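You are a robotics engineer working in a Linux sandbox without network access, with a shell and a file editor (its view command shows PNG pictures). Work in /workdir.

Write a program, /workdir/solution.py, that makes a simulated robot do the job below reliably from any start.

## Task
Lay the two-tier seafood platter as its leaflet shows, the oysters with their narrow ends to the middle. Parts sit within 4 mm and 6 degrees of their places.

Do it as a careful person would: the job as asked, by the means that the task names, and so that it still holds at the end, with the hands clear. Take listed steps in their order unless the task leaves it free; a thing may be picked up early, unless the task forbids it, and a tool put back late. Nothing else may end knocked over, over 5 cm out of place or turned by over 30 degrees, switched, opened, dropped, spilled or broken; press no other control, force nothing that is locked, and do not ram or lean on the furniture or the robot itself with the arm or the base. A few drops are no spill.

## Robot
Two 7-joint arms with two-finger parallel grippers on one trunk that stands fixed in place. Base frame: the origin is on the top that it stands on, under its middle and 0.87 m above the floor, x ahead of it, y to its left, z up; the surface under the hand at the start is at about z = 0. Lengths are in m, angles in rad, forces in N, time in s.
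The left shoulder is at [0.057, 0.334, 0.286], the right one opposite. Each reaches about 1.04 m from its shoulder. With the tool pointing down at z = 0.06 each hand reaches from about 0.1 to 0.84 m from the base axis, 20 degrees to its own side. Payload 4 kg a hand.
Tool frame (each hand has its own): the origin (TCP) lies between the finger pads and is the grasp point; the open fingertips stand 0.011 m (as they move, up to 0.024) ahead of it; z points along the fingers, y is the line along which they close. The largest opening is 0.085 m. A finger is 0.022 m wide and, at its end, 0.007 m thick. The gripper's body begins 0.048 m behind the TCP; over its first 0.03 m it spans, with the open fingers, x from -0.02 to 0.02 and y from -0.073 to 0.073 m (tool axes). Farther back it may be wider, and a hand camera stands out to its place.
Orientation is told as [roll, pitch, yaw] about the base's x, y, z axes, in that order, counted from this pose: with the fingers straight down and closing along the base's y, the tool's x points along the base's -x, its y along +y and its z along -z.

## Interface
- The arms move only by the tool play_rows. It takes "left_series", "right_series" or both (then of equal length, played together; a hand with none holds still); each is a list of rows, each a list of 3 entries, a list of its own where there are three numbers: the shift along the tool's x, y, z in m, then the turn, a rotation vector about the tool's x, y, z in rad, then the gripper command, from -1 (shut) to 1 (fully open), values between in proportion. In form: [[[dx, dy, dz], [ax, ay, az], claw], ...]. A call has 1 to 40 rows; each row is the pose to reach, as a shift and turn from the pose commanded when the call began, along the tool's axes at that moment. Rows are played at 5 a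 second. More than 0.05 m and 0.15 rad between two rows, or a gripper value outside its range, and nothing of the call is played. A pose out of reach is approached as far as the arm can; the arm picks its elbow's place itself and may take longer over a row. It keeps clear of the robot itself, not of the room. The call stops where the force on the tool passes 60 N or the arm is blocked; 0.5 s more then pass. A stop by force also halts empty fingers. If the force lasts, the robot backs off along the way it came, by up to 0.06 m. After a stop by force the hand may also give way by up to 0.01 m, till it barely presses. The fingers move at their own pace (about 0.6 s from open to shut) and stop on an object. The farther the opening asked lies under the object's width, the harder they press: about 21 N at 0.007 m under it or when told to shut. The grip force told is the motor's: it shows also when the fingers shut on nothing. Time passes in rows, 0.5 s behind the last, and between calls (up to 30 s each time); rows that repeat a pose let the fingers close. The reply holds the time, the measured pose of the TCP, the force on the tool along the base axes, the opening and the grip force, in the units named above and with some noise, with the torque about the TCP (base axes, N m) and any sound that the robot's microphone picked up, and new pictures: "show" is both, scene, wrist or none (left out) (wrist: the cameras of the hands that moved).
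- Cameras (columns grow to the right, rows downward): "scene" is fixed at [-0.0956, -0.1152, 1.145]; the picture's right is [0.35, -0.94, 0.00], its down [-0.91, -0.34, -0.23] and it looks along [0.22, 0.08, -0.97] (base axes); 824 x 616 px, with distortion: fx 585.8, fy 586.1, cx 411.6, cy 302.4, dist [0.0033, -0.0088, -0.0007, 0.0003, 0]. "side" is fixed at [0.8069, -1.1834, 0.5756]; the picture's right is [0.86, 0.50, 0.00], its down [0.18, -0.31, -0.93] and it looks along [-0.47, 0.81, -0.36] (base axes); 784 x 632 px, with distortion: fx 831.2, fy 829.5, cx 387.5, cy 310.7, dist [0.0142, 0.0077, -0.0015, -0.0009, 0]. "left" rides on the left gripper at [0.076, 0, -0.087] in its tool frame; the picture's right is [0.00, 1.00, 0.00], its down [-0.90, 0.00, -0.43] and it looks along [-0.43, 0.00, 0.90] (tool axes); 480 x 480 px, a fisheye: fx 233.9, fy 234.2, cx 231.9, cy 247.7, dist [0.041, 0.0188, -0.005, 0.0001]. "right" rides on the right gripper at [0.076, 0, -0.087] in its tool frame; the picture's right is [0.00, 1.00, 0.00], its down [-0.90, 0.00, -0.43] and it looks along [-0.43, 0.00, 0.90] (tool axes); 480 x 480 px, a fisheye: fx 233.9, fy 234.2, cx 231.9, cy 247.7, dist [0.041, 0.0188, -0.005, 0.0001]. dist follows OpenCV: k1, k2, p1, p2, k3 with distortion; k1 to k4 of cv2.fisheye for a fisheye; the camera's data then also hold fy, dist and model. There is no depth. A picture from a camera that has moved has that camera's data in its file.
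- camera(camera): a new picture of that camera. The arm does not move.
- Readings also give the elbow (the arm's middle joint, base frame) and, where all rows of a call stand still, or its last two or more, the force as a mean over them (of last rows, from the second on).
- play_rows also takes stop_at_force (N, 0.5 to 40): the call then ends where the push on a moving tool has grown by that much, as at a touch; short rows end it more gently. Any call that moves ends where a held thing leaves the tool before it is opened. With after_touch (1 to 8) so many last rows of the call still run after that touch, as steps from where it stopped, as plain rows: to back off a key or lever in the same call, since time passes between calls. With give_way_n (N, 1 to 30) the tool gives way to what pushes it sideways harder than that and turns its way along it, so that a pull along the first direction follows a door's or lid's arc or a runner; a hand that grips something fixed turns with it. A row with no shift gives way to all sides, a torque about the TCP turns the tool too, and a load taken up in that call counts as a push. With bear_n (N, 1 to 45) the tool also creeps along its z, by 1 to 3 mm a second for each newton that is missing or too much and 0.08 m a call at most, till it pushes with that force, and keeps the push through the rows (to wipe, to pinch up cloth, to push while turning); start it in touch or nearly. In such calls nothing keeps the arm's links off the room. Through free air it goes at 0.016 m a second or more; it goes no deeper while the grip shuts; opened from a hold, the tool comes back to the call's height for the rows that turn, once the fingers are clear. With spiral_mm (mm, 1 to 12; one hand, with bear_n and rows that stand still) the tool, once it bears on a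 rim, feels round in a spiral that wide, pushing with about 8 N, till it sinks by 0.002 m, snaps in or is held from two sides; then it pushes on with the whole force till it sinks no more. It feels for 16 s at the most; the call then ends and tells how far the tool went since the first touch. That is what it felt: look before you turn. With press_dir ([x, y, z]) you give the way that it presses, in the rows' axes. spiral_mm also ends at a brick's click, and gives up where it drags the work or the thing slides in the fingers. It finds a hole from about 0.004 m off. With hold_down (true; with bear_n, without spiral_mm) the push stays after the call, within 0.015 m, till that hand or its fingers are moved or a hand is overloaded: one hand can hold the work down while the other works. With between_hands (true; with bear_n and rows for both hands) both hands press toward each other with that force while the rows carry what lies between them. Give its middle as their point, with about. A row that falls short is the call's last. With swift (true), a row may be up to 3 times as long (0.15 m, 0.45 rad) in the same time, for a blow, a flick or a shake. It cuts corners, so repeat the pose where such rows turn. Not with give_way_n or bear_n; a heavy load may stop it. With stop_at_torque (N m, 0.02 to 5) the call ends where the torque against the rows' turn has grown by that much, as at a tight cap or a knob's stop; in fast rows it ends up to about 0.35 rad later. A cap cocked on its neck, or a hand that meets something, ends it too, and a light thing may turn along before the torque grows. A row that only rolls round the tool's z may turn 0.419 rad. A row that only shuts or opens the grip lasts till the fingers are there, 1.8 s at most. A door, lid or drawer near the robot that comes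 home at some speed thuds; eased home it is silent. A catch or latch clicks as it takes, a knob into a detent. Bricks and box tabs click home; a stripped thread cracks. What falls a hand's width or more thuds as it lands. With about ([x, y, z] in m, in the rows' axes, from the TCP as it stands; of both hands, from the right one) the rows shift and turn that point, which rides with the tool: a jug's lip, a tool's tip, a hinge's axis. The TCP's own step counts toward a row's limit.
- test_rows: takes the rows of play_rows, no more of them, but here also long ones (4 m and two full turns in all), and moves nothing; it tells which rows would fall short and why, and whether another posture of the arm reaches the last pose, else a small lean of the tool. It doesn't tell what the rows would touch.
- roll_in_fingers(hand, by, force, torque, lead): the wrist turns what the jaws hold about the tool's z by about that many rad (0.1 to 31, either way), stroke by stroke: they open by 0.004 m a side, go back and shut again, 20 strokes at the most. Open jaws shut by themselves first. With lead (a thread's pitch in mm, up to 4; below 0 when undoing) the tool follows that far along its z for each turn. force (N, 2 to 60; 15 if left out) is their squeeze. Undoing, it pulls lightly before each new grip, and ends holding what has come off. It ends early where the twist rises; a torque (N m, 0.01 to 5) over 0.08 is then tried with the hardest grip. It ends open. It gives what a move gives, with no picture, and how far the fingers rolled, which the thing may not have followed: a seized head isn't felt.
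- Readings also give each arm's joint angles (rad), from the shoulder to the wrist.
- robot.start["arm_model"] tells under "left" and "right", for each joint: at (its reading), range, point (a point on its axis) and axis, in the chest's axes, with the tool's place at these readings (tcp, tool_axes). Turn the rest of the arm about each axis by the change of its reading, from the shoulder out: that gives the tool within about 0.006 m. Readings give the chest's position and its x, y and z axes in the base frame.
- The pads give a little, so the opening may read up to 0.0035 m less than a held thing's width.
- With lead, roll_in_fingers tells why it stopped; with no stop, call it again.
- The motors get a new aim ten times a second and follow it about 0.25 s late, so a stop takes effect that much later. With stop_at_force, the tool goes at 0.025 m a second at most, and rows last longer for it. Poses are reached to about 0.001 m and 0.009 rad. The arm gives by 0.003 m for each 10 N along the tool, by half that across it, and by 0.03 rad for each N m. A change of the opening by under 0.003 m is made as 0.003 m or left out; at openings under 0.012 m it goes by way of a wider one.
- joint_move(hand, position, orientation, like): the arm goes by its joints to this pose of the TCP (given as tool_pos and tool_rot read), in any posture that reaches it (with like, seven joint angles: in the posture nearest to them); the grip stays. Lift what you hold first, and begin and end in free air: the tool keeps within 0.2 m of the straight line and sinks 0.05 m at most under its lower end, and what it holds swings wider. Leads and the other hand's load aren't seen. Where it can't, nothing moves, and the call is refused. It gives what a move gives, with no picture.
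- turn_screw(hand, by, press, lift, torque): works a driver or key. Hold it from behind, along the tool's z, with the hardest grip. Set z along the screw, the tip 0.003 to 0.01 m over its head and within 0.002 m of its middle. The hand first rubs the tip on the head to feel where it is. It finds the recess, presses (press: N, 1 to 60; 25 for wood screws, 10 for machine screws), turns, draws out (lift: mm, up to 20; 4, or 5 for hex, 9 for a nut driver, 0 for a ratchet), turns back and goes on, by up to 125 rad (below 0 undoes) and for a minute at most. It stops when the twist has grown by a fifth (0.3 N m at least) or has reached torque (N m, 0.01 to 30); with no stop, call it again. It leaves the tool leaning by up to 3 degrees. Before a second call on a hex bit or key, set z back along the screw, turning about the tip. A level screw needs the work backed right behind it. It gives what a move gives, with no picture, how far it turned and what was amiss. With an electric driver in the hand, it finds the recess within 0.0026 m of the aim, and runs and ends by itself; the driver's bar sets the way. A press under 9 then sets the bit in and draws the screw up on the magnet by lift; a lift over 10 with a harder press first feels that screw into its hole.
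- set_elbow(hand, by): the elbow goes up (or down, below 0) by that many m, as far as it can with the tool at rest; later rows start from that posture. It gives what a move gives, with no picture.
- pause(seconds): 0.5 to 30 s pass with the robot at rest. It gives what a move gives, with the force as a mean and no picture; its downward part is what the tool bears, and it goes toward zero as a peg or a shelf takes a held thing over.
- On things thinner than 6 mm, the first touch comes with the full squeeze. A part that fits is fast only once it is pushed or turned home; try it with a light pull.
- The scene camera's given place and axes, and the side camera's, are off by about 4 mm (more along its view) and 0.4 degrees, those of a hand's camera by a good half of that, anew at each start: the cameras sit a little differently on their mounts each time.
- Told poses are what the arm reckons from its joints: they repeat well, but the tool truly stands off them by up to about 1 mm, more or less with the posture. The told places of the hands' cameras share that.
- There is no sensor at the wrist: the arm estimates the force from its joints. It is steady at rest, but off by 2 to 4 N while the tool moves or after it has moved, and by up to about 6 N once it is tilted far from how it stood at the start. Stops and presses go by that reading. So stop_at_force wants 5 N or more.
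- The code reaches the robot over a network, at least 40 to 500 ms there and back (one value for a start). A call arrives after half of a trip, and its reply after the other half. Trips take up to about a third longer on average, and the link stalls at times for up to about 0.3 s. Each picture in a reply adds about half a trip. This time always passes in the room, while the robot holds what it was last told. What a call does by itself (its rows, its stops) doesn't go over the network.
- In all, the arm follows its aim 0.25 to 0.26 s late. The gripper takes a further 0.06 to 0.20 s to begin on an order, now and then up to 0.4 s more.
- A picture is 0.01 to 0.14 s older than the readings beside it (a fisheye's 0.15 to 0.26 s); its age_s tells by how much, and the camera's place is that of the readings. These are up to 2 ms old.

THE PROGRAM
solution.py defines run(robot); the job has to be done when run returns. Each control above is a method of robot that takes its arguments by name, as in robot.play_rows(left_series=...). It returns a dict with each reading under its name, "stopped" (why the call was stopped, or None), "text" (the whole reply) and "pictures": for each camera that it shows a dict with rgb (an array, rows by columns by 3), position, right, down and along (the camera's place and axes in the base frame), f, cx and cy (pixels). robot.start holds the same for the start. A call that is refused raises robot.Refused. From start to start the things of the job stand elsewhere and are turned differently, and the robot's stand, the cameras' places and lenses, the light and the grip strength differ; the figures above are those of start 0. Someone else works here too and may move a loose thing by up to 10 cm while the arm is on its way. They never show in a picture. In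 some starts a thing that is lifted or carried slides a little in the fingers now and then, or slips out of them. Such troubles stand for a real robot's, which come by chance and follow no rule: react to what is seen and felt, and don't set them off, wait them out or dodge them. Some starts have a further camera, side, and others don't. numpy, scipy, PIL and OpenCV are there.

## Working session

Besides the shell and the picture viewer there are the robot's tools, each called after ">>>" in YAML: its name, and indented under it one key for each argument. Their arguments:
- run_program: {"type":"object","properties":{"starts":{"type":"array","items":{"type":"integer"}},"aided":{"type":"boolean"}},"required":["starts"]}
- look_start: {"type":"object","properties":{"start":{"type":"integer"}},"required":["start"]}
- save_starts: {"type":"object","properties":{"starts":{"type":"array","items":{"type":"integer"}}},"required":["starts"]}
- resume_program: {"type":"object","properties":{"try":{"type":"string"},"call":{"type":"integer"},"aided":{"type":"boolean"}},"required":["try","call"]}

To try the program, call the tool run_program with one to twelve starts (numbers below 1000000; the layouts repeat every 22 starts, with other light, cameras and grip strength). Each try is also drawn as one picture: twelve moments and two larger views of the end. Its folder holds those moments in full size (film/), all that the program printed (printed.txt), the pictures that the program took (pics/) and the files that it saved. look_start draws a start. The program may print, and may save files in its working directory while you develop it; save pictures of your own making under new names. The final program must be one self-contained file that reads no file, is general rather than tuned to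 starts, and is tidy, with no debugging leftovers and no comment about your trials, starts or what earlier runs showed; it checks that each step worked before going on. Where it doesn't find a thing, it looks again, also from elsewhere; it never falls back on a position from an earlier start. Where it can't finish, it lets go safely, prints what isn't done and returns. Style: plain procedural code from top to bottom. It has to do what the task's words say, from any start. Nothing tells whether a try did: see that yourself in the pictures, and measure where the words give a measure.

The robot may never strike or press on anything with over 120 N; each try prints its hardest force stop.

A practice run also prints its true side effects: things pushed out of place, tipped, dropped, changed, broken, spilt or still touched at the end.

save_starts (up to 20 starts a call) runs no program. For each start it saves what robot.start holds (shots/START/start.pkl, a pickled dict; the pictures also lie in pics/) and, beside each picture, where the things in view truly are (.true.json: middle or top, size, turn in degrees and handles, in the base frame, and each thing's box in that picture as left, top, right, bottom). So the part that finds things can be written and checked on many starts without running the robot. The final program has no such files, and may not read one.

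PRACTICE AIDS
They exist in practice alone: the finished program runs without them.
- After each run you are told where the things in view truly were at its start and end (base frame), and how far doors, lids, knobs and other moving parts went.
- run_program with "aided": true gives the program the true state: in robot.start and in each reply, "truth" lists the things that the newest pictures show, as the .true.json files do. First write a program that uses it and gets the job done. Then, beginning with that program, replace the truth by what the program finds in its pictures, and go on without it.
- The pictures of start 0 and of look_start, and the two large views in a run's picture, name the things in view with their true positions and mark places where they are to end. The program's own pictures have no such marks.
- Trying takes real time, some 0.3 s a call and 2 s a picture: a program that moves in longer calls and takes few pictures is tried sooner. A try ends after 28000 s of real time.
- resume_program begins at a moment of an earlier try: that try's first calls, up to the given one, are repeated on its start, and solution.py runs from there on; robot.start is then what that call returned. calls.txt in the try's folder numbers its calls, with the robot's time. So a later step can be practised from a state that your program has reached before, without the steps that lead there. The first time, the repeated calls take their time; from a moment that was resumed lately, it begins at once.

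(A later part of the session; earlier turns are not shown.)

```bash
cd /workdir && cat src/b_fit.py src/c_plan.py
```

```text
def agreement(view, kind, poses, count=None, tumbled=False):
    """How well a picture shows a thing at each of the poses."""
    eyes = transform(np.linalg.inv(poses), view.pose[None, :3, 3])
    total = np.zeros(len(poses))
    for feature, weight, line in (tumbled_marks if tumbled and kind in SKINS else marks)(kind, eyes)[:count]:
        pixels = project(view, transform(poses, line))
        values = sample(view.features[feature], (pixels[:, 1:] + pixels[:, :-1]) / 2)
        if values.ndim == 3:
            normal = np.diff(pixels, axis=1).view(np.complex64)[..., 0] * -1j
            normal = (normal / (abs(normal) + 1e-6)) ** (2 if feature == "edge" else 1)
            values = values[..., 0] * normal.real + values[..., 1] * normal.imag
        total += (weight * values).mean(1)
    return total


def fit(views, kind, pose, limits, pivot=None, draws=600, tumbled=False):
    """The pose near the given one that agrees best with the views, and its score.

    The limits bound the shift along, and the turn about, the three axes of the
    pivot frame. The search is a differential evolution.
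    """
    pivot = make_pose(pose[:3, 3]) if pivot is None else pivot

    def poses_of(shares):
        return pivot @ make_pose(*np.hsplit(shares * limits, 2)) @ np.linalg.inv(pivot) @ pose

    def scores_of(shares):
        poses = poses_of(shares)
        scores = [agreement(view, kind, poses, tumbled=tumbled) for view in views]
        return np.mean(scores, 0) - 0.015 * (shares ** 2).sum(1)

    random = np.random.default_rng(0)
    swarm = random.uniform(-1, 1, (draws, 6)) * np.sign(limits) * random.choice([0.2, 0.5, 1, 1], (draws, 1))
    scores = scores_of(swarm)
    keep = np.argsort(-scores)[:60]
    swarm, scores = swarm[keep], scores[keep]
    for _ in range(8 * np.count_nonzero(limits)):
        leaders = swarm[random.choice(np.argsort(-scores)[:12], 60)]
        trials = swarm + 0.6 * (leaders - swarm + random.permutation(swarm) - random.permutation(swarm))
        trials = np.clip(trials, -1, 1)
        gains = scores_of(trials)
        better = gains > scores
        swarm[better], scores[better] = trials[better], gains[better]
    return poses_of(swarm)[np.argmax(scores)], scores.max()


def best_of(fits):
    return max(fits, key=lambda entry: entry[1], default=(None, 0))


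def flat_limits(kind, shift, turn=np.pi):
    """Bounds for the fit of a thing that stands upright at a known height."""
    folds = KINDS[kind].folds if kind in KINDS else 2
    return [shift, shift, 0, 0, 0, 0 if folds == ROUND else min(turn, 1.1 * np.pi / folds)]


def candidates(view, kind, grid):
    """The spots of a grid where a thing of this kind is most likely to stand."""
    rough = np.array([agreement(view, kind, make_pose(row), 2) for row in grid], np.float32)
    peaks = (rough == cv2.dilate(rough, np.ones((13, 13)))) & (rough > (0.1 if kind == "oyster" else 0.2))
    return make_pose(grid[peaks])[np.argsort(-rough[peaks])[:10 if kind == "oyster" else 4]]


# -------------------------------------------------------------- kinematics

WRIST_BACK = 0.309
HAND_BALLS = np.array([
    [0, 0, 0, 0.025], [0, 0.03, -0.005, 0.018], [0, -0.03, -0.005, 0.018],
    [0, 0.048, -0.06, 0.028], [0, -0.048, -0.06, 0.028], [0.076, 0, -0.095, 0.025],
    [0.04, 0, -0.16, 0.042], [0, 0, -0.11, 0.042], [0, 0, -0.17, 0.046],
    [0, 0, -0.24, 0.046], [0, 0, -WRIST_BACK, 0.055]])
MAST = [([0, 0, 0], [0, 0, 0.06], 0.05), ([-0.08, 0, 0.105], [0.062, 0, 0.105], 0.028),
        ([0, 0, 0.11], [-0.2, 0, 0.9], 0.025), ([-0.15, -0.06, 0.85], [-0.15, 0.06, 0.85], 0.08)]


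def read_arm(start, hand):
    model = start["arm_model"][hand]
    chest = make_pose(start["chest position"])
    chest[:3, :3] = np.array(start["chest axes"]).T
    tool = make_pose(model["tcp"], Rotation.from_matrix(np.array(model["tool_axes"]).T).as_rotvec())
    axes = np.array(model["axis"]) @ chest[:3, :3].T
    points = transform(chest, np.array(model["point"]))
    return SimpleNamespace(at=np.array(model["at"]), limits=np.array(model["range"]),
                           axes=axes / np.linalg.norm(axes, axis=1, keepdims=True), points=points,
                           tool=chest @ tool, shoulder=np.r_[points[0, :2], points[1, 2]])


def forward(arm, joints):
    """Tool poses, joint places and joint axes for rows of joint angles."""
    moved = np.tile(np.eye(4), (len(joints), 1, 1))
    step = moved.copy()
    points, axes = [], []
    for point, axis, angle in zip(arm.points, arm.axes, (joints - arm.at).T):
        points.append(moved[:, :3, :3] @ point + moved[:, :3, 3])
        axes.append(moved[:, :3, :3] @ axis)
        step[:, :3, :3] = Rotation.from_rotvec(angle[:, None] * axis).as_matrix()
        step[:, :3, 3] = point - step[:, :3, :3] @ point
        moved = moved @ step
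    return moved @ arm.tool, np.stack(points, 1), np.stack(axes, 1)


def follow(arm, joints, poses, rounds=3):
    """Reach the poses with the least joint motion; also tell what error is left."""
    for _ in range(rounds):
        tool, points, axes = forward(arm, joints)
        turn = Rotation.from_matrix(poses[:, :3, :3] @ tool[:, :3, :3].transpose(0, 2, 1))
        error = np.c_[poses[:, :3, 3] - tool[:, :3, 3], 0.3 * turn.as_rotvec()]
        slopes = np.concatenate([np.cross(axes, tool[:, None, :3, 3] - points), 0.3 * axes], 2)
        normal = slopes.transpose(0, 2, 1) @ slopes + 1e-5 * np.eye(6)
        change = (slopes @ np.linalg.solve(normal, error[..., None]))[..., 0]
        joints = joints + change / np.maximum(1, np.abs(change).max(1, keepdims=True) / 0.6)
    return joints, np.linalg.norm(error, axis=1)


def wrist_of(stances):
    return stances[..., :3] - WRIST_BACK * stance_pose(stances)[..., :3, 2]


def postures(arm, stances, swing):
    """Elbow-up joint angles for the stances, with the elbow swung aside by about swing."""
    bearing = bearing_of(wrist_of(stances) - arm.shoulder)
    signs = np.sign(forward(arm, np.zeros((1, 7)))[2][0].sum(1))
    joints = np.tile([0, 0.7, 0, 1.8, 0, 0.7, 0.0], (len(stances), 1))
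    joints[:, 0], joints[:, 2] = bearing + swing, -1.2 * swing
    tool = forward(arm, joints * signs)[0]
    joints[:, 6] = np.arctan2(-tool[:, 0, 1], tool[:, 1, 1]) - stances[:, 3]
    joints, error = follow(arm, joints * signs, stance_pose(stances), 10)
    return wrap(joints), error


def joint_room(arm, joints):
    room = np.minimum(joints - arm.limits[:, 0], arm.limits[:, 1] - joints)
    return (room * [1, 1, 1, 3, 1, 1, 1]).min(1)


# --------------------------------------------------------------- clearance

def other(hand):
    return "left" if hand == "right" else "right"


def joints_now(job, hand):
    return np.array(job.now[hand + "_joint angles"])


def ball_room(job, hand, centres, radii):
    """Free room between balls on an arm and the robot's body or the edge of the work area."""
    tool, points, _ = forward(job.arms[other(hand)], joints_now(job, other(hand))[None])
    shoulder, elbow, wrist = points[0, [1, 3, 5]]
    rods = MAST + [(arm.shoulder * [1, 1, 0], arm.shoulder, 0.048) for arm in job.arms.values()]
    rods += [(shoulder, elbow, 0.08), (elbow, wrist, 0.08), (wrist, tool[0, :3, 3], 0.11)]
    room = np.full(centres.shape[:-1], np.inf)
    for a, b, radius in rods:
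        along = np.subtract(b, a)
        share = np.clip((centres - a) @ along / (along @ along), 0, 1)
        room = np.minimum(room, np.linalg.norm(centres - a - share[..., None] * along, axis=-1) - radius)
    x, y, z = np.moveaxis(centres, -1, 0)
    spots = np.array([job.middle] + [part.pose[:3, 3] for part in job.parts])
    wall = max(job.middle[1] + 0.56, spots[:, 1].max() + 0.09) - y
    clutter = np.maximum(y - min(job.middle[1] - 0.62, spots[:, 1].min() - 0.1), z - 0.33)
    aside = abs(y - job.middle[1])
    leaflet = np.max([0.87 * (job.middle[0] + 0.175 - x) + 0.5 * z, z - 0.3, aside - 0.29,
                      radii + 0.1 * (aside - radii - 0.14)], 0)
    return (np.min([room, wall, clutter, leaflet], 0) - radii).min(-1)


def arm_room(job, hand, joints):
    tool, points, _ = forward(job.arms[hand], joints)
    links = [points[:, 2], points[:, 3], (points[:, 3] + points[:, 4]) / 2, points[:, 4]]
    centres = np.concatenate([transform(tool, HAND_BALLS[:, :3]), np.stack(links, 1)], 1)
    return ball_room(job, hand, centres, np.r_[HAND_BALLS[:, 3], 0.045, 0.06, 0.05, 0.045])


def body_points(kind):
    """Points on the surface of a part, in its own frame."""
    size = KINDS[kind]
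    if kind == "stand":
        legs = [polar(LEG_CIRCLE, LEG_ANGLES, z) for z in np.arange(0, 0.09, 0.012)]
        return np.vstack(legs + [circle(size.radius, size.height, 32)])
    if kind == "dish":
        return np.vstack([circle(size.radius, size.height, 64), circle(size.radius, 0.012, 32),
                          circle(0.055, 0.005, 24), circle(0.025, 0, 12)])
    rim = shell_line(0.039, 0.023, 1, depth=0)[:-1:2] if kind == "oyster" else circle(size.radius, 1, 20)
    return np.vstack([rim * [share, share, z] for share, z in PROFILES[kind]] + [circle(0.009, size.height, 5)])


def top_of(part):
    return part.pose[:3] @ [0, 0, KINDS[part.kind].height, 1]


def middle_of(part):
    return (part.pose[:3, 3] + top_of(part)) / 2


def on_platter(job, spots):
    return np.linalg.norm(spots[..., :2] - job.platter[:2, 3], axis=-1) < PLATTER_RADIUS


def obstacles(job, without=None):
    """Points on the platter and the parts; the space under tall parts counts as filled."""
    platter = [circle(PLATTER_RADIUS, PLATTER_RIM_Z, 120), *SOCKETS[:, None] + circle(SOCKET_RADIUS, 0, 6)]
    parts = [transform(part.pose, body_points(part.kind)) for part in job.parts if part is not without]
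    points = np.vstack([transform(job.platter, np.vstack(platter))] + parts)
    high = points[points[:, 2] > 0.095][::2]
    return np.vstack([points] + [at_height(high, z) for z in np.arange(0.04, 0.11, 0.02)])


def safe_height(job):
    return max(0.2, obstacles(job)[:, 2].max() + 0.09)


def tip_reach(opening):
    """How far the fingertips stand ahead of the TCP at this opening."""
    return 0.024 - 0.013 * (max(opening - 0.01, 0) / 0.075) ** 2.2


def hand_room(job, stances, opening, points):
    """Free room between the hand at each stance and the points, the ice or the counter."""
    half, tip = opening / 2, tip_reach(opening)
    boxes = np.array([
        [[-0.011, half - 0.008, tip - 0.04], [0.011, half + 0.007, tip]],
        [[-0.011, half - 0.008, tip - 0.04], [0.011, half + 0.013, tip - 0.02]],
        [[-0.019, -1, -0.048], [0.019, min(half + 0.04, 0.075), tip - 0.039]],
        [[-0.02, -1, -0.1], [0.02, 0.075, -0.048]],
        [[-0.04, -1, -0.3], [0.04, 0.045, -0.078]],
        [[0.04, -1, -0.12], [0.097, 0.018, -0.074]],
        [[0, -1, -0.18], [0.075, 0.047, -0.14]]])
    poses = stance_pose(stances)
    local = transform(np.linalg.inv(poses), points).astype(np.float32)
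    local[..., 1] = np.abs(local[..., 1])
    room = np.full(len(stances), 0.1)
    floor = np.where(on_platter(job, stances), 0.02, 0.003)
    for low, high in boxes.astype(np.float32):
        gap = np.linalg.norm(local - np.clip(local, low, high), axis=-1)
        corners = np.array([[x, y, high[2]] for x in (low[0], high[0]) for y in (-high[1], high[1])])
        above = (transform(poses, corners)[..., 2].min(1) - floor) * (4 if high[2] > 0 else 1)
        room = np.min([room, gap.min(1, initial=0.1), above], 0)
    return room


# ---------------------------------------------------------------- planning

def squeeze_cost(room, least, plenty):
    """Nothing where there is plenty of room, rising as it shrinks, endless under the least."""
    return np.where(room < least, np.inf, np.clip((plenty - room) / (plenty - least), 0, 1) ** 2)


def stance_cost(job, hand, stances, opening, points):
    reach = np.linalg.norm(wrist_of(stances) - job.arms[hand].shoulder, axis=1)
    balls = transform(stance_pose(stances), HAND_BALLS[:, :3])
    cost = squeeze_cost(reach, 0.252, 0.28) + squeeze_cost(-reach, -0.71, -0.66)
    pitch, roll = stances[:, 4:].T
    cost += np.where((abs(pitch) < 1.1) & (abs(roll) < 0.7), np.maximum(pitch, -2 * pitch) + 6 * abs(roll), np.inf)
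    cost += 2 * squeeze_cost(ball_room(job, hand, balls, HAND_BALLS[:, 3]), 0.005, 0.045)
    able = np.isfinite(cost)
    if able.any():
        near = points[KDTree(stances[able, :2]).query(points[:, :2])[0] < 0.13 + 1.3 * points[:, 2]]
        cost[able] += 2 * squeeze_cost(hand_room(job, stances[able], opening, near), 0.001, 0.018)
    return cost


def posture_cost(job, hand, joints, error):
    cost = squeeze_cost(joint_room(job.arms[hand], joints), 0.08, 0.35)
    cost += squeeze_cost(arm_room(job, hand, joints), 0.003, 0.04)
    return np.where(error < 0.01, cost, np.inf)


def proper_hold(kind, goals):
    """The hold with which an upright part is laid at one of the goals."""
    size = KINDS[kind]
    if kind == "stand":
        spots = [(LEG_CIRCLE, at, at + side) for at in (33.75, 56.25) for side in (-90, 90)]
    elif kind == "dish":
        spots = [(size.radius - 0.002, 0, side) for side in (-90, 90)]
    elif kind == "oyster":
        spots = [(0.006, 0, yaw) for yaw in (0, 180)]
    else:
        spots = [(0, 0, yaw) for yaw in np.arange(0, 360 / size.folds, 18)]
    grips = []
    for pitch in np.radians([0, 8, -8, 15, -15, 21, -21, 27, -27, 33, -33, 39, -39, 45, -45, 51]):
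        edge = 0.012 * np.sin(pitch) if kind in ("oyster", "dish", "urchin") else 0
        depth = (size.grip_z - size.tip_z - (0.011 - abs(edge)) * abs(np.sin(pitch))) / np.cos(pitch)
        from_pad = make_pose([edge, 0, depth - tip_reach(size.width)])
        for radius, bearing, yaw in spots:
            pad = np.r_[polar(radius, np.radians(bearing), size.grip_z), np.radians(yaw), pitch, 0]
            grips.append(stance_pose(pad) @ from_pad)
    return Hold(turns_round(size.folds)[:, None] @ grips, goals, size.width, [size.squeeze])


def righted_poses(part, axis, spots):
    """A part's poses on the spots when it is turned about a level axis, wholly or partly towards upright."""
    needed = np.arctan2(np.cross(part.pose[:3, 2], UP) @ axis, part.pose[2, 2])
    poses = []
    for angle in np.unique(np.minimum(abs(needed), np.radians([0, 30, 60, 90, 105]))):
        turned = make_pose(turn=np.copysign(angle, needed) * axis) @ shifted(part.pose, -middle_of(part))
        turned[2, 3] -= transform(turned, body_points(part.kind))[:, 2].min()
        poses += [shifted(turns_round(8) @ turned, spot) for spot in spots]
    return np.vstack(poses)


def leg_hold(part, spots):
    """The hold across two legs, leaning clear of the ring, that sets a fallen stand up or turns it round."""
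    goals = righted_poses(part, unit(np.cross(part.pose[:3, 2], UP)), spots)
    goals = [goal for goal in goals if not 0.05 < tilt_of(goal) < 1.2]
    pads = [[LEG_CIRCLE * np.sqrt(0.5), 0, 0.06, yaw, lean * np.cos(yaw), 0]
            for yaw in (0, np.pi) for lean in np.radians([35, 45, 55, 80])]
    width = LEG_CIRCLE * np.sqrt(2) + 0.005
    grips = stance_pose(pads) @ make_pose((0.012 - tip_reach(width)) * UP)
    return Hold(turns_round(4)[:, None] @ grips, goals, width, [width - 0.006], undercut=0.035)


def makeshift_holds(job, part, spots):
    """Holds with level jaws that take a solid part, however it lies, to one of the spots."""
    body = transform(part.pose, body_points(part.kind))
    lowest = max(body[:, 2].min() + 0.004, RIDGE_Z + 0.002 if on_platter(job, middle_of(part)) else 0.004)
    holds = []
    for yaw in bearing_of(part.pose[:, 0 if part.kind == "oyster" else 2]) + np.radians(np.arange(0, 180, 15)):
        axis = polar(1, yaw + np.pi / 2, 0)
        left, right = [body[along > along.max() - 0.001].mean(0) for along in (body @ axis, -body @ axis)]
        skew = np.linalg.norm(np.cross(unit(left - right), axis))
        if skew > 0.45:
            continue
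        touch, width, goals = (left + right) / 2, np.ptp(body @ axis), righted_poses(part, axis, spots)
        for dip, cost in ((0.012, 0), (0.005, 2.5)):
            grips = []
            for pitch in np.radians(np.arange(-45, 61, 15)):
                edge = 0.011 * np.clip(np.tan(pitch), -1, 1)
                tip = at_height(touch, max(touch[2] - dip, lowest + (0.011 - abs(edge)) * abs(np.sin(pitch))))
                tips = stance_pose([[*tip, side, pitch, 0] for side in (yaw, yaw + np.pi)])
                grips.extend(np.linalg.inv(part.pose) @ tips @ make_pose([edge, 0, -tip_reach(width)]))
            squeezes = list(width - np.arange(0.004, 0.02, 0.003))
            holds.append(Hold(np.array([grips]), goals, width, squeezes, cost + 8 * skew + (width > 0.07)))
    return holds


def carry_way(arm, starts, ends):
    """Stances from start to end that lead the wrist in a bow round the shoulder."""
    share = np.linspace(0, 1, 11)[:, None]
    way = starts + share[..., None] * (ends - starts)
    first, last = [(wrist_of(s) - arm.shoulder) @ [1, 1j, 0] for s in (starts, ends)]
    radius = abs(first + share * (last - first))
    radius += np.maximum(0.38 - radius, 0) * np.sin(np.pi * share)
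    bearing = np.angle(first) + share * (np.angle(last) - np.angle(first))
    way[..., :2] += (polar(radius, bearing, 0) + arm.shoulder - wrist_of(way))[..., :2]
    return way


def pairings(job, part, hold, hand):
    """The picks and places that a hold allows a hand, with their goals and a first cost, best first."""
    picks = as_stance(np.vstack(part.pose @ hold.grips))
    places = as_stance(np.vstack([np.vstack(goal @ hold.grips) for goal in hold.goals]))
    points = obstacles(job, part)
    pick_cost = stance_cost(job, hand, picks, min(hold.width + 0.008, WIDE_OPEN), points)
    place_cost = 5 * np.repeat([max(tilt_of(goal) - 0.2, 0.0) for goal in hold.goals], len(picks))
    place_cost += 0.3 * (1 - np.cos(places[:, 3] - bearing_of(places[:, :3] - job.platter[:3, 3])))
    if np.isfinite(pick_cost).any():
        place_cost += stance_cost(job, hand, places, min(hold.width + 0.01, WIDE_OPEN), points)
    same_grip = np.subtract.outer(np.arange(len(picks)), np.arange(len(places))) % hold.grips.shape[1] == 0
    i, j = np.tile(np.nonzero(same_grip), 2)
    turn = wrap(places[j, 3] - picks[i, 3])
    turn[len(turn) // 2:] -= np.copysign(2 * np.pi, turn[len(turn) // 2:])
    cost = pick_cost[i] + place_cost[j] + 0.1 * np.abs(turn) ** 1.5 + hold.cost + 1.5 * (hand != KINDS[part.kind].hand)
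    best = np.argsort(cost)[:min(np.isfinite(cost).sum(), 900)]
    return [SimpleNamespace(hand=hand, hold=hold, cost=cost[n], goal=hold.goals[j[n] // len(picks)], pick=picks[i[n]],
                            place=np.r_[places[j[n], :3], picks[i[n], 3] + turn[n], places[j[n], 4:]]) for n in best]


def with_postures(job, hand, plans):
    """Those of the plans that the arm can follow, each with the posture to begin in."""
    arm, high = job.arms[hand], safe_height(job)
    swing = np.tile([0, 0.6, -0.6], len(plans))
    starts, ends = np.repeat([[plan.pick, plan.place] for plan in plans], 3, 0).transpose(1, 0, 2)
    level = np.maximum(starts[:, 2], ends[:, 2]) + 0.05
    joints, error = postures(arm, starts, swing)
    above, above_error = follow(arm, joints, stance_pose(at_height(starts, high)), 6)
    cost = np.maximum(posture_cost(job, hand, joints, error), posture_cost(job, hand, above, above_error))
    for stances in [*carry_way(arm, at_height(starts, level), at_height(ends, level)), ends, at_height(ends, high)]:
        joints, error = follow(arm, joints, stance_pose(stances), 4)
        cost = np.maximum(cost, posture_cost(job, hand, joints, error))
    cost += 0.2 * np.abs(swing)
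    return [SimpleNamespace(**{**vars(plans[n // 3]), "cost": plans[n // 3].cost + cost[n], "joints": above[n]})
            for n in np.flatnonzero(np.isfinite(cost))]


def plan_move(job, part, holds, hands):
    """Ways of carrying a part to a goal of one of the holds, best first."""
    plans = []
    for hand in hands:
        drafts = sorted((plan for hold in holds for plan in pairings(job, part, hold, hand)), key=lambda plan: plan.cost)
        for begin in range(0, min(len(drafts), 1800), 60):
            if plans and plans[0].cost < drafts[begin].cost + 0.7:
                break
            plans = sorted(plans + with_postures(job, hand, drafts[begin:begin + 60]), key=lambda plan: plan.cost)
    return plans


def goal_pose(job, place):
    kind, bearing, distance = place
    yaw = {"oyster": np.radians(bearing), "urchin": -np.pi / 2}.get(kind, 0)
    return job.platter @ make_pose(polar(distance, np.radians(bearing), KINDS[kind].laid_z), yaw * UP)


def twist_between(old, new):
    change = old[:3, :3].T @ new[:3, :3]
    return np.arctan2(change[1, 0] - change[0, 1], change[0, 0] + change[1, 1])


def turn_between(kind, old, new):
    """The least turn about its own axis that makes a part at one pose look as at the other."""
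    folds = KINDS[kind].folds
    return 0 if folds == ROUND else wrap(twist_between(old, new), 2 * np.pi / folds)


def carried_along(stance, kind, old, new):
    """The stance that has the same hold on a part at a new pose as this one has at the old."""
    new = new @ make_pose(turn=(turn_between(kind, old, new) - twist_between(old, new)) * UP)
    moved = as_stance(new @ np.linalg.inv(old) @ stance_pose(stance))
    moved[3] = stance[3] + wrap(moved[3] - stance[3])
    return moved


def backed_off(pose, distance):
    """A tool pose raised as straight up as its jaws allow."""
    way = UP - pose[2, 1] * pose[:3, 1]
    return shifted(pose, distance * way / np.linalg.norm(way))


def roomy_spots(job, part, crowded):
    """Free spots on the counter near a part, at which it leaves room to take hold of the crowded one."""
    size = KINDS[part.kind]
    spots = spots_round(job, part.kind, part.pose, 0.3, 0.01).reshape(-1, 3)
    gap = KDTree(obstacles(job, part)[:, :2]).query(spots[:, :2])[0] - size.radius
    free = (gap > 0.012) & ~on_platter(job, spots) & (ball_room(job, size.hand, spots[:, None], size.radius) > 0.05)
    free &= (spots[:, 0] > 0.18) & (spots[:, 0] < job.middle[0] + 0.15) & (abs(spots[:, 1] - job.middle[1]) < 0.46)
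    way, away = [np.linalg.norm(spots[:, :2] - pose[:2, 3], axis=1) for pose in (part.pose, crowded.pose)]
    outreach = KDTree([arm.shoulder[:2] for arm in job.arms.values()]).query(spots[:, :2])[0]
    merit = np.minimum(gap, 0.04) + 0.3 * np.minimum(outreach, 0.28) - 0.1 * way
    merit += 0.4 * np.minimum(away, 0.2) * (part is not crowded)
    spots, chosen = spots[free][np.argsort(-merit[free])], []
    while len(spots) and len(chosen) < 3:
        chosen.append(spots[0])
        spots = spots[np.linalg.norm(spots - spots[0], axis=1) > 0.07]
    return chosen


def carry_poses(job, part, plan):
    """Tool poses from above the pick to above the place, just clear of what stands below."""
    way = carry_way(job.arms[plan.hand], plan.pick[None], plan.place[None])[:, 0]
    points = obstacles(job, part)
    if np.all(np.abs(plan.place - plan.pick) < [0.012, 0.012, 0.012, 0.25, 0.25, 0.25]):
        points = points[points[:, 2] < part.pose[2, 3] + 0.022]
    span = 0.07 + 2 * KINDS[part.kind].radius + 0.1 * np.abs(np.tan(way[:, 4:5]))
    near = np.linalg.norm(points[:, :2] - way[:, None, :2], axis=2) < span
    floor = np.where(near, points[:, 2], 0.02).max(1) + 0.015
    carried = stance_pose(way) @ np.linalg.inv(stance_pose(plan.pick)) @ part.pose
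    lowest = transform(carried, body_points(part.kind))[..., 2].min(1)
    return stance_pose(at_height(way, way[:, 2] + floor - lowest))


def view_stances(target, distance, yaws, pitches):
    """Stances from which a hand's camera sees the target above the fingers."""
    stances = np.array([[*target, yaw, pitch, 0] for yaw in yaws for pitch in pitches])
    sight = np.array([0.076, 0, -0.087]) + distance * np.array([-0.34, 0, 0.94])
    stances[:, :3] -= stance_pose(stances)[:, :3, :3] @ sight
    return stances


def park_stance(job, hand):
    side = 0.38 if hand == "left" else -0.38
    return np.array([0.42, job.platter[1, 3] + side, 0.3, np.sign(side), 0, 0])
```

```bash
cd /workdir && cat src/d_move.py src/e_look.py
```

```text
# ------------------------------------------------------------------ motion

def tool_now(job, hand):
    return stance_pose(np.r_[job.now[hand + "_tool_pos"] - job.drift[hand], job.now[hand + "_tool_rot"][::-1]])


def difference(a, b):
    """The shift and the turn, in a's axes, that lead from pose a to pose b."""
    change = np.linalg.inv(a) @ b
    return change[:3, 3], Rotation.from_matrix(change[:3, :3]).as_rotvec()


def as_rows(job, hand, origin, poses):
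    claw = float(np.clip(2 * job.opening[hand] / WIDE_OPEN - 1, -1, 1))
    return [[*(entry.tolist() for entry in difference(origin, pose)), claw] for pose in poses]


def eased(way, step):
    """Poses a row apart along the way, with a soft start and a soft end."""
    legs = [difference(a, b) for a, b in zip(way, way[1:])]
    ends = np.cumsum([0] + [max(np.linalg.norm(shift) / step, np.linalg.norm(turn) / 0.13, 1e-6)
                            for shift, turn in legs])
    count = int(np.ceil(ends[-1])) + 3
    speed = np.minimum(np.minimum(np.arange(count) + 1, count - np.arange(count)) / 4, 1)
    poses = []
    for at in np.interp(np.cumsum(speed) / speed.sum() * ends[-1], ends, np.arange(len(ends))):
        leg = min(int(at), len(legs) - 1)
        poses.append(way[leg] @ make_pose(*(np.array(legs[leg]) * (at - leg))))
    return poses


def glide(job, hand, way, step=0.03, **options):
    """Move the tool through the poses and let it settle; return why it stopped early, if it did."""
    origin = tool_now(job, hand)
    poses = eased([origin, *way], step) + [way[-1]] * 2
    for begin in range(0, len(poses), 40):
        rows = as_rows(job, hand, origin, poses[begin:begin + 40])
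        job.now = job.robot.play_rows(**{hand + "_series": rows}, **options)
        if job.now["stopped"]:
            break
        origin = poses[begin + len(rows) - 1]
    return job.now["stopped"]


def arrive(job, hand, way, step=0.03, **options):
    for poses in (way, way[-1:]):
        stopped = glide(job, hand, poses, step, **options)
        shift, turn = map(np.linalg.norm, difference(tool_now(job, hand), way[-1]))
        if stopped or shift > 0.02:
            break
        if shift < 0.002 and turn < 0.025:
            return
    raise Trouble(stopped or f"the {hand} hand fell short")


def in_reach(job, hand, way):
    rows = as_rows(job, hand, tool_now(job, hand), way)
    return "would fall short" not in job.robot.test_rows(**{hand + "_series": rows})["text"]


def set_fingers(job, hand, opening):
    job.opening[hand] = min(opening, WIDE_OPEN)
    job.now = job.robot.play_rows(**{hand + "_series": as_rows(job, hand, np.eye(4), [np.eye(4)] * 3)})


def rise(job, hand):
    tool = tool_now(job, hand)
    if tool[2, 3] < safe_height(job) - 0.005:
        glide(job, hand, [shifted(tool, (safe_height(job) - tool[2, 3]) * UP)])


def route_room(job, hand, route):
    joints = np.vstack([np.linspace(a, b, 16) for a, b in zip(route, route[1:])])
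    heights = forward(job.arms[hand], joints)[0][:, 2, 3]
    return min(arm_room(job, hand, joints).min(), heights.min() - safe_height(job) + 0.06)


def swing_to(job, hand, joints):
    """Take the empty hand to a posture, high above the things on the counter."""
    rise(job, hand)
    arm, now = job.arms[hand], joints_now(job, hand)
    home = postures(arm, park_stance(job, hand)[None], 0)[0][0]
    stops = [[], [np.r_[home[:6], (now[6] + joints[6]) / 2]],
             [np.r_[home[:6], now[6]], np.r_[home[:6], joints[6]]]]
    route = max(stops, key=lambda via: min(route_room(job, hand, [now, *via, joints]), 0.01))
    for posture in route + [joints]:
        stance = as_stance(forward(arm, posture[None])[0][0]).tolist()
        try:
            job.now = job.robot.joint_move(hand=hand, position=stance[:3], orientation=stance[3:][::-1],
                                           like=posture.tolist())
        except job.robot.Refused as refusal:
            raise Trouble(str(refusal))
        if job.now["stopped"]:
            raise Trouble(job.now["stopped"])


def swing_to_any(job, hand, stances):
    """Go to whichever of the stances is easiest to take up."""
    swing = np.tile([0, 0.6, -0.6], len(stances))
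    joints, error = postures(job.arms[hand], np.repeat(stances, 3, 0), swing)
    cost = posture_cost(job, hand, joints, error) + 0.2 * np.abs(swing)
    cost += 0.05 * np.abs(joints - joints_now(job, hand)).max(1)
    if not np.isfinite(cost).any():
        raise Trouble(f"the {hand} arm has no posture for that place")
    swing_to(job, hand, joints[np.argmin(cost)])
    return stances[np.argmin(cost) // 3]


def park(job, hand):
    stance = park_stance(job, hand)
    if np.linalg.norm(tool_now(job, hand)[:3, 3] - stance[:3]) > 0.02:
        swing_to_any(job, hand, stance + np.outer([0, -0.4, 0.4], [0, 0, 0, 1, 0, 0]))


# ----------------------------------------------------------------- looking

# Scores of agreement that count as a find anywhere, and where a part is expected.
SURE, FAIR = 0.56, 0.42
PLATTER_SURE = 0.68


def view_of(job, camera, picture):
    if camera not in HANDS:
        return make_view(picture, camera_pose(picture))
    tool = tool_now(job, camera)
    return make_view(picture, tool @ job.mount[camera], tool, job.now[camera + "_opening"])


def take_picture(job, camera):
    return view_of(job, camera, job.robot.camera(camera=camera)["pictures"][camera])


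def slant(view, pose):
    """How far aside of a camera a pose is, for each metre below it."""
    return apart(pose, view.pose) / max(view.pose[2, 3] - pose[2, 3], 0.01)


def look(job, hand):
    """A hand's view. The platter in it corrects the arm's reckoning; the dish, which has play, does so by half."""
    job.drift[hand] = np.zeros(3)
    view = take_picture(job, hand)
    kind, landmark = ("dish", goal_pose(job, ("dish", 0, 0))) if laid(job, "dish") else ("platter", job.platter)
    seen, score = fit([view], kind, landmark, [0.005, 0.005, 0, 0, 0, 0])
    view.anchored = score > FAIR and slant(view, landmark) < 2
    if view.anchored:
        job.drift[hand] = (seen - landmark)[:3, 3] * (0.5 if kind == "dish" else 1)
        view.pose, view.tool = shifted(view.pose, -job.drift[hand]), tool_now(job, hand)
    return view


def look_down(job, hand, x, y, yaws, pitches=(0.15, 0.3, 0.5)):
    """A hand's view of a spot on the counter from high above."""
    park(job, other(hand))
    stance = swing_to_any(job, hand, view_stances([x, y, 0.03], 0.32, yaws, pitches))
    job.opening[hand] = WIDE_OPEN
    arrive(job, hand, [stance_pose(stance)])
    return look(job, hand)


def views_round(job, pose):
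    """Views of a pose from one side after another, as far as a hand gets there."""
    hand = "left" if pose[1, 3] > job.platter[1, 3] / 2 else "right"
    job.rounds += 1
    for bearing in job.rounds * 0.7 + np.radians([0, 120, 240, 180, 60, 300]):
        eye = shifted(pose, polar(0.13, bearing, 0))
        if laid(job, "dish") and pose[2, 3] < 0.08 and apart(eye, job.platter) < 0.12:
            continue
        try:
            yield look_down(job, hand, *eye[:2, 3], wrap(bearing + np.linspace(-1.4, 1.4, 8)), (0.25, 0.35, 0.5))
        except Trouble:
            continue


def lookouts(job):
    """Spots spread over the counter, a little different each time, with the hand that gets there."""
    x, y = job.platter[:2, 3]
    posts = [("right", 0.17, -0.15), ("right", 0.2, -0.47), ("right", 0.47, y - 0.33), ("right", x, y - 0.15),
             ("left", 0.17, 0.12), ("left", 0.42, y + 0.33), ("left", 0.2, y + 0.4), ("left", x, y + 0.15)]
    job.rounds += 1
    return [(hand, make_pose([x, y, 0] + polar(0.04, 2 * job.rounds, 0))) for hand, x, y in posts]


def views_of_counter(job):
    """Views of the counter from ever more places."""
    for hand in HANDS:
        park(job, hand)
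    yield take_picture(job, "scene")
    for hand in HANDS:
        yield look(job, hand)
    for hand, post in lookouts(job):
        try:
            yield look_down(job, hand, *post[:2, 3], np.arange(-3, 3, 0.4))
        except Trouble:
            continue


def spot_grid(low, high, step):
    return np.stack(np.meshgrid(np.arange(low[0], high[0], step), np.arange(low[1], high[1], step), 0), -1)[:, :, 0]


# ------------------------------------------------------ finding the platter

def spot_platter(views):
    """The pose at which the platter shows best in any of the views, and its score."""
    grid = spot_grid((0.15, -0.45), (0.65, 0.45), 0.005)
    found = [fit([view], "platter", spot, flat_limits("platter", 0.02), draws=4000)
             for view in views for spot in candidates(view, "platter", grid)]
    return best_of(found)


def find_platter(job, views):
    pose, score = spot_platter(views)
    if score > PLATTER_SURE:
        job.platter = make_pose(pose[:3, 3], wrap(yaw_of(pose), np.pi) * UP)
    return score > PLATTER_SURE


def sight_sockets(job, hand):
    """The pixels of the platter's sockets, from two sides and from two heights."""
    middle = job.platter[:3, 3] + SOCKET_Z * UP
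    bearing = bearing_of(middle - job.arms[hand].shoulder)
    sightings = []
    for yaw in (bearing - np.pi / 2, bearing + np.pi / 2):
        far = swing_to_any(job, hand, view_stances(middle, 0.28, yaw + np.array([0, 0.2, -0.2]), [0.25]))
        for stance in (far, view_stances(middle, 0.16, [far[3]], [far[4]])[0]):
            arrive(job, hand, [stance_pose(stance)])
            view = take_picture(job, hand)
            find_platter(job, [view])
            for socket in SOCKETS:
                pose, score = fit([view], "socket", job.platter @ make_pose(socket), [0.003, 0.003, 0, 0, 0, 0])
                if score > 0.5:
                    sightings.append((view, socket, project(view, pose[:3, 3])))
    return sightings


def calibrate(job, hand):
    """Find just where the platter stands and how a hand's camera sits on its mount."""
    park(job, other(hand))
    job.drift[hand] = np.zeros(3)
    sightings = sight_sockets(job, hand)
    spreads = np.repeat([0.05, 0, 0.2, 0.002, 0.003], [2, 1, 1, 3, 3])

    def unpack(shares):
        shift, yaw, mount_shift, mount_turn = np.split(shares * spreads, [3, 4, 7])
        return job.platter @ make_pose(shift, yaw * UP), job.mount[hand] @ make_pose(mount_shift, mount_turn)

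    def misses(shares):
        platter, mount = unpack(shares)
        errors = []
        for view, socket, pixel in sightings:
            view.pose = view.tool @ mount
            errors.extend(project(view, transform(platter, socket)[0]) - pixel)
        return np.r_[errors, 0.4 * shares]

    shares = np.zeros(len(spreads))
    for _ in range(4):
        slopes = np.array([misses(shares + step) - misses(shares) for step in 0.05 * np.eye(len(shares))]) / 0.05
        shares -= np.linalg.lstsq(slopes.T, misses(shares), rcond=None)[0]
    if len(sightings) < 11 or misses(shares).std() > 0.9:
        raise Trouble("the views of the sockets do not agree")
    job.platter, job.mount[hand] = unpack(shares)
    return job.platter


def measure_platter(job):
    views = [view_of(job, camera, picture) for camera, picture in job.now["pictures"].items()]
    found = find_platter(job, views)
    job.middle = job.platter[:3, 3]
    for _ in range(4):
        try:
            if found or any(find_platter(job, [view]) for view in views_of_counter(job)):
                mean = (calibrate(job, "left") + calibrate(job, "right")) / 2
                job.platter = make_pose(mean[:3, 3], yaw_of(mean) * UP)
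                return
        except Trouble as trouble:
            print(f"Looking for the platter again: {trouble}")
        found = False
    raise Trouble("the platter was not found")


# -------------------------------------------------------- finding the parts

def laid(job, kind):
    return any(part.kind == kind and part.place for part in job.parts)


def is_astray(part):
    """Whether a part lies loose on the platter, on another part or askew."""
    return not part.place and (part.pose[2, 3] > 0.009 or tilt_of(part.pose) > 0.2)


def missing(job, kind):
    return sum(place[0] == kind for step in LEAFLET for place in step) - sum(part.kind == kind for part in job.parts)


def all_found(job):
    return not any(missing(job, kind) for kind in KINDS)


def on_floor(job, kind, spots):
    """The spots at the height at which an upright part would stand there."""
    distance = np.linalg.norm(spots[..., :2] - job.platter[:2, 3], axis=-1)
    raised = kind == "urchin" and laid(job, "dish") or kind == "dish" and laid(job, "stand")
    floors = [KINDS[kind].laid_z if raised else HOLLOW_Z, HOLLOW_Z]
    return at_height(spots, np.select([distance < 0.065, distance < 0.16], floors, KINDS[kind].start_z))


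def spots_round(job, kind, pose, reach, step):
    """A grid of spots for a part to stand on, round a pose and within the work area."""
    low, high = np.array([[-0.05, -0.56], [0.7, 0.58]]) + [0, job.middle[1]]
    bounds = np.clip(np.clip(pose[:2, 3], low, high) + [[-reach], [reach]], low, high)
    return on_floor(job, kind, spot_grid(*bounds, step))


def locate(view, kind, pose, shift, turn):
    """A resting part's pose and score, at the height and tilt of the given pose."""
    draws, tumbled = 16000 if kind == "oyster" and turn > 1 else 2400, is_tumbled(pose)
    pose, score = fit([view], kind, pose, flat_limits(kind, shift, turn), draws=draws, tumbled=tumbled)
    if score < 0.3:
        return pose, score
    return fit([view], kind, pose, flat_limits(kind, 0.003, min(turn, 0.15)), tumbled=tumbled)


def locate_leaning(views, part):
    """A leaning part's pose and score, at any depth along the first view's line of sight."""
    sight = Rotation.align_vectors([views[0].pose[:3, 3] - top_of(part)], [UP])[0].as_rotvec()
    pose = part.pose
    for limits, draws in (([0.006, 0.006, 0.04, 0.7, 0.7, 0.3], 4000 * len(views)),
                          ([0.003, 0.003, 0.006, 0.25, 0.25, 0.15], 600)):
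        pose, score = fit(views, part.kind, pose, limits, make_pose(top_of(Part(part.kind, pose)), sight), draws)
    return pose, score


def turn_play(job, part):
    """How far a part may have turned unseen; the sockets hold the stand, and a tumbled part hides its turn."""
    return 0.01 if is_tumbled(part.pose) or part.kind == "stand" and apart(part.pose, job.platter) < 0.005 else 0.3


def search(job, view, kind, near, reach, leaning):
    """What looks like a part of this kind within reach of a pose, as (score, part)."""
    found = []
    for spot in candidates(view, kind, spots_round(job, kind, near, reach, 0.003 if kind in SEATED else 0.005)):
        if slant(view, spot) < 1.5 and (kind in job.handled or apart(spot, job.platter) > PLATTER_RADIUS):
            pose, score = locate(view, kind, spot, 0.016 if kind == "oyster" else 0.007, np.pi)
            found.append((score, Part(kind, pose)))
            if leaning and 0.25 < score < 0.8:
                pose, score = locate_leaning([view], Part(kind, pose))
                found.append((score - 0.12, Part(kind, pose)))
    return found


def in_line(view, a, b):
    """Whether two parts are at the same spot of a picture; the stand is seen through."""
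    sight, other_sight = top_of(a) - view.pose[:3, 3], top_of(b) - view.pose[:3, 3]
    solid = a.kind == b.kind or "stand" not in (a.kind, b.kind) and (a.kind, b.kind) != ("urchin", "dish")
    return solid and np.linalg.norm(np.cross(sight, other_sight)) < 0.018 * np.linalg.norm(sight)


def notice(job, view, target=None):
    """Bring the loose parts up to date with a view, or only those round a target; return those seen."""
    near, reach = (target.pose, 0.16) if target else (job.platter, 1)
    found, seen = [], []
    for part in filter(is_astray, job.parts):
        pose, score = locate(view, part.kind, part.pose, 0.012, turn_play(job, part))
        if score > FAIR - 0.05:
            part.pose = pose
        if score > (0.27 if is_tumbled(pose) else FAIR - 0.05):
            seen.append(part)
    if target:
        pose, score = locate(view, target.kind, target.pose, 0.012, turn_play(job, target))
        found.append((score + SURE - FAIR, Part(target.kind, pose)))
    for kind in KINDS:
        if missing(job, kind) or any(part.kind == kind and not part.place for part in job.parts):
            found += search(job, view, kind, near, reach, kind in job.handled and missing(job, kind))
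    for score, sighting in sorted(found, key=lambda entry: -entry[0]):
        if score < SURE or any(in_line(view, sighting, part) for part in job.parts if part.place or part in seen):
            continue
        unseen = [part for part in job.parts if part.kind == sighting.kind and not part.place and part not in seen]
        part = min(unseen, key=lambda known: apart(known.pose, sighting.pose), default=None)
        if part and apart(part.pose, sighting.pose) < (0.025 if missing(job, part.kind) else 0.13):
            part.doubtful |= apart(part.pose, sighting.pose) > 0.015 or abs(part.pose - sighting.pose)[2, 3] > 0.005
            part.pose = sighting.pose
            seen.append(part)
        elif missing(job, sighting.kind):
            sighting.doubtful = sighting.kind in job.handled
            job.parts.append(sighting)
            seen.append(sighting)
    return seen


def survey(job, views):
    """Go through three views or more, until every part is found; tell whether that came about."""
    for count, view in enumerate(views, 1):
        notice(job, view)
        if count >= 3 and all_found(job):
            return True
    return False


def best_sighting(job, view, part):
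    """Where a view most likely shows the top of a part that may have moved, and the score of that."""
    pose, score = locate(view, part.kind, part.pose, 0.008, turn_play(job, part))
    found = [] if is_tumbled(pose) else [(pose, score + 0.1)]
    for score, sighting in search(job, view, part.kind, part.pose, 0.14, True):
        if not any(in_line(view, sighting, known) for known in job.parts if known is not part):
            found.append((sighting.pose, score - 0.4 * apart(sighting.pose, part.pose)))
    return best_of(found)


def locate_by_top(job, part, sightings):
    """The pose that fits several sightings of a part's top; upright, unless they clearly say otherwise."""
    kind, play, (poses, views) = part.kind, turn_play(job, part), zip(*sightings)
    leaning, gain = best_of(locate_leaning(views[n:] + views[:n], Part(kind, pose)) for n, pose in enumerate(poses))
    spot = on_floor(job, kind, top_of(Part(kind, leaning)))
    turn = yaw_of(part.pose if kind == "stand" and play < 0.1 else leaning) * UP
    upright, score = best_of(fit(views, kind, make_pose(at_height(spot, z), turn), flat_limits(kind, 0.004, play))
                             for z in ([spot[2]] if spot[2] > BOARD_Z else [0, BOARD_Z]))
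    return (leaning, gain) if gain > score + 0.08 else (upright, score)


def tumbled_candidates(job, part, views):
    """Rough poses at which the views may show a part that has fallen over, perhaps on top of another."""
    kind, size = part.kind, KINDS[part.kind]
    spots = spots_round(job, kind, part.pose, 0.18, 0.005).reshape(-1, 3)
    spots = spots[ball_room(job, size.hand, spots[:, None], 0.02) > 0]
    for known in job.parts:
        if known is not part and known.kind in SKINS:
            over = np.linalg.norm((spots - middle_of(known))[:, :2], axis=1) < 0.025
            spots[over, 2] = top_of(known)[2] - 0.004
            spots = spots[~over] if known.kind == kind else spots
    if kind == "stand":
        lies = turns_round(36) @ make_pose(0.045 * UP, [1.43, 0, 0])
    else:
        lies = [make_pose(0.018 * UP, [np.pi, 0, 0]), *turns_round(8)[:4] @ make_pose(0.018 * UP, [np.pi / 2, 0, 0])]
    groups = [shifted(lie @ make_pose(-size.height / 2 * UP), spots) for lie in lies]
    count = 4 if kind == "stand" else 3
    rough = np.array([sum(agreement(view, kind, poses, count, tumbled=True) for view in views) for poses in groups])
    for _ in range(15 if kind == "stand" else 5):
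        lie, spot = np.unravel_index(np.argmax(rough), rough.shape)
        rough[:, np.linalg.norm(spots - spots[spot], axis=1) < 0.03] = -np.inf
        yield groups[lie][spot]


def locate_tumbled(job, part, views, guesses):
    """The pose and score of a part that lies any way up, at one of the guesses or not far from where it was."""
    kind, to_middle = part.kind, make_pose(KINDS[part.kind].height / 2 * UP)
    others = KDTree([middle_of(known) for known in job.parts if known is not part])

    def refine(pose, shift, turns, draws):
        pose, score = fit(views, kind, pose, [shift] * 3 + turns, pose @ to_middle, draws, tumbled=True)
        return pose, score * (others.query(middle_of(Part(kind, pose)))[0] > 0.019)

    turns = [0.4, 0.4, 0.8] if kind == "stand" else [3, 3, 3]
    rough = best_of(refine(pose, 0.015, turns, 6000) for pose in tumbled_candidates(job, part, views))[0]
    ends, rolls = {"oyster": (2, 8), "stand": (3, 1)}.get(kind, (1, 2))
    for end in turns_round(ends):
        for roll in np.arange(rolls) * 2 * np.pi / rolls:
            guesses = guesses + [rough @ to_middle @ end @ make_pose(turn=[roll, 0, 0]) @ np.linalg.inv(to_middle)]
    pose = best_of(refine(guess, 0.007, [0.5, 0.4, 0.5], 2000) for guess in guesses)[0]
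    return refine(pose, 0.003, [0.4, 0.4, 0.6], 1500)


def examine(job, part):
    """Find from several sides how a part lies that may have moved or tumbled; tell whether it was found."""
    views, sightings = [], []
    for view in views_round(job, part.pose):
        views.append(view)
        pose, score = best_sighting(job, view, part)
        if score > FAIR + 0.05:
            sightings.append((pose, view))
        if len(sightings) == 3:
            break
    pose, score = locate_by_top(job, part, sightings) if len(sightings) > 1 else (part.pose, 0)
    if part.kind != "dish" and len(views) > 1 and (score < SURE or is_tumbled(pose)):
        other_pose, other_score = locate_tumbled(job, part, views, [pose])
        if other_score > FAIR + 0.04 and (is_tumbled(pose) or other_score > score + 0.07):
            pose, score = other_pose, other_score
    if score > FAIR:
        part.pose, part.doubtful = pose, False
    return score > FAIR


def misplacement(job, part, place):
    """How far a part is from its place, as a share of what the task allows."""
    goal = goal_pose(job, place)
    turn = 0 if part.kind == "stand" else turn_between(part.kind, part.pose, goal)
    return max(apart(part.pose, goal) / 0.004, abs(part.pose[2, 3] - goal[2, 3]) / 0.004,
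               abs(turn) / np.radians(6), tilt_of(part.pose) / np.radians(6))


def shows_in_place(job, view, part):
    pose, score = locate(view, part.kind, goal_pose(job, part.place), 0.01, 0.25)
    return score > SURE and misplacement(job, Part(part.kind, pose), part.place) < 0.65


def check_platter(job, view):
    """Make sure that the platter stands where it did; if not, follow it and begin afresh."""
    before = job.platter
    pose, score = spot_platter([view])
    if score < PLATTER_SURE or apart(pose, before) < 0.002 and abs(wrap(twist_between(before, pose), np.pi)) < 0.017:
        return
    find_platter(job, [view])
    for part in job.parts:
        if part.place:
            part.pose = job.platter @ np.linalg.inv(before) @ part.pose
        elif apart(part.pose, before) < PLATTER_RADIUS:
            part.doubtful = True
    raise Trouble("the platter has been moved")


def inspect(job):
    """Look at the platter from all sides; a part that is not in its place counts as loose again."""
    unseen = [part for part in job.parts if part.place and part.kind != "stand"]
    for hand, bearing in (("right", -1.1), ("left", 2.1), ("left", 0.9), ("right", -2.2)):
        eye = shifted(job.platter, polar(0.17 if laid(job, "dish") else 0.12, bearing, 0))
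        view = look_down(job, hand, *eye[:2, 3], bearing + np.linspace(-0.8, 0.8, 7), [0.35])
        check_platter(job, view)
        unseen = [part for part in unseen if not shows_in_place(job, view, part)]
        if not unseen:
            return
    for part in unseen:
        if not examine(job, part):
            job.parts.remove(part)
        elif misplacement(job, part, part.place) > 0.75:
            part.place = None
```

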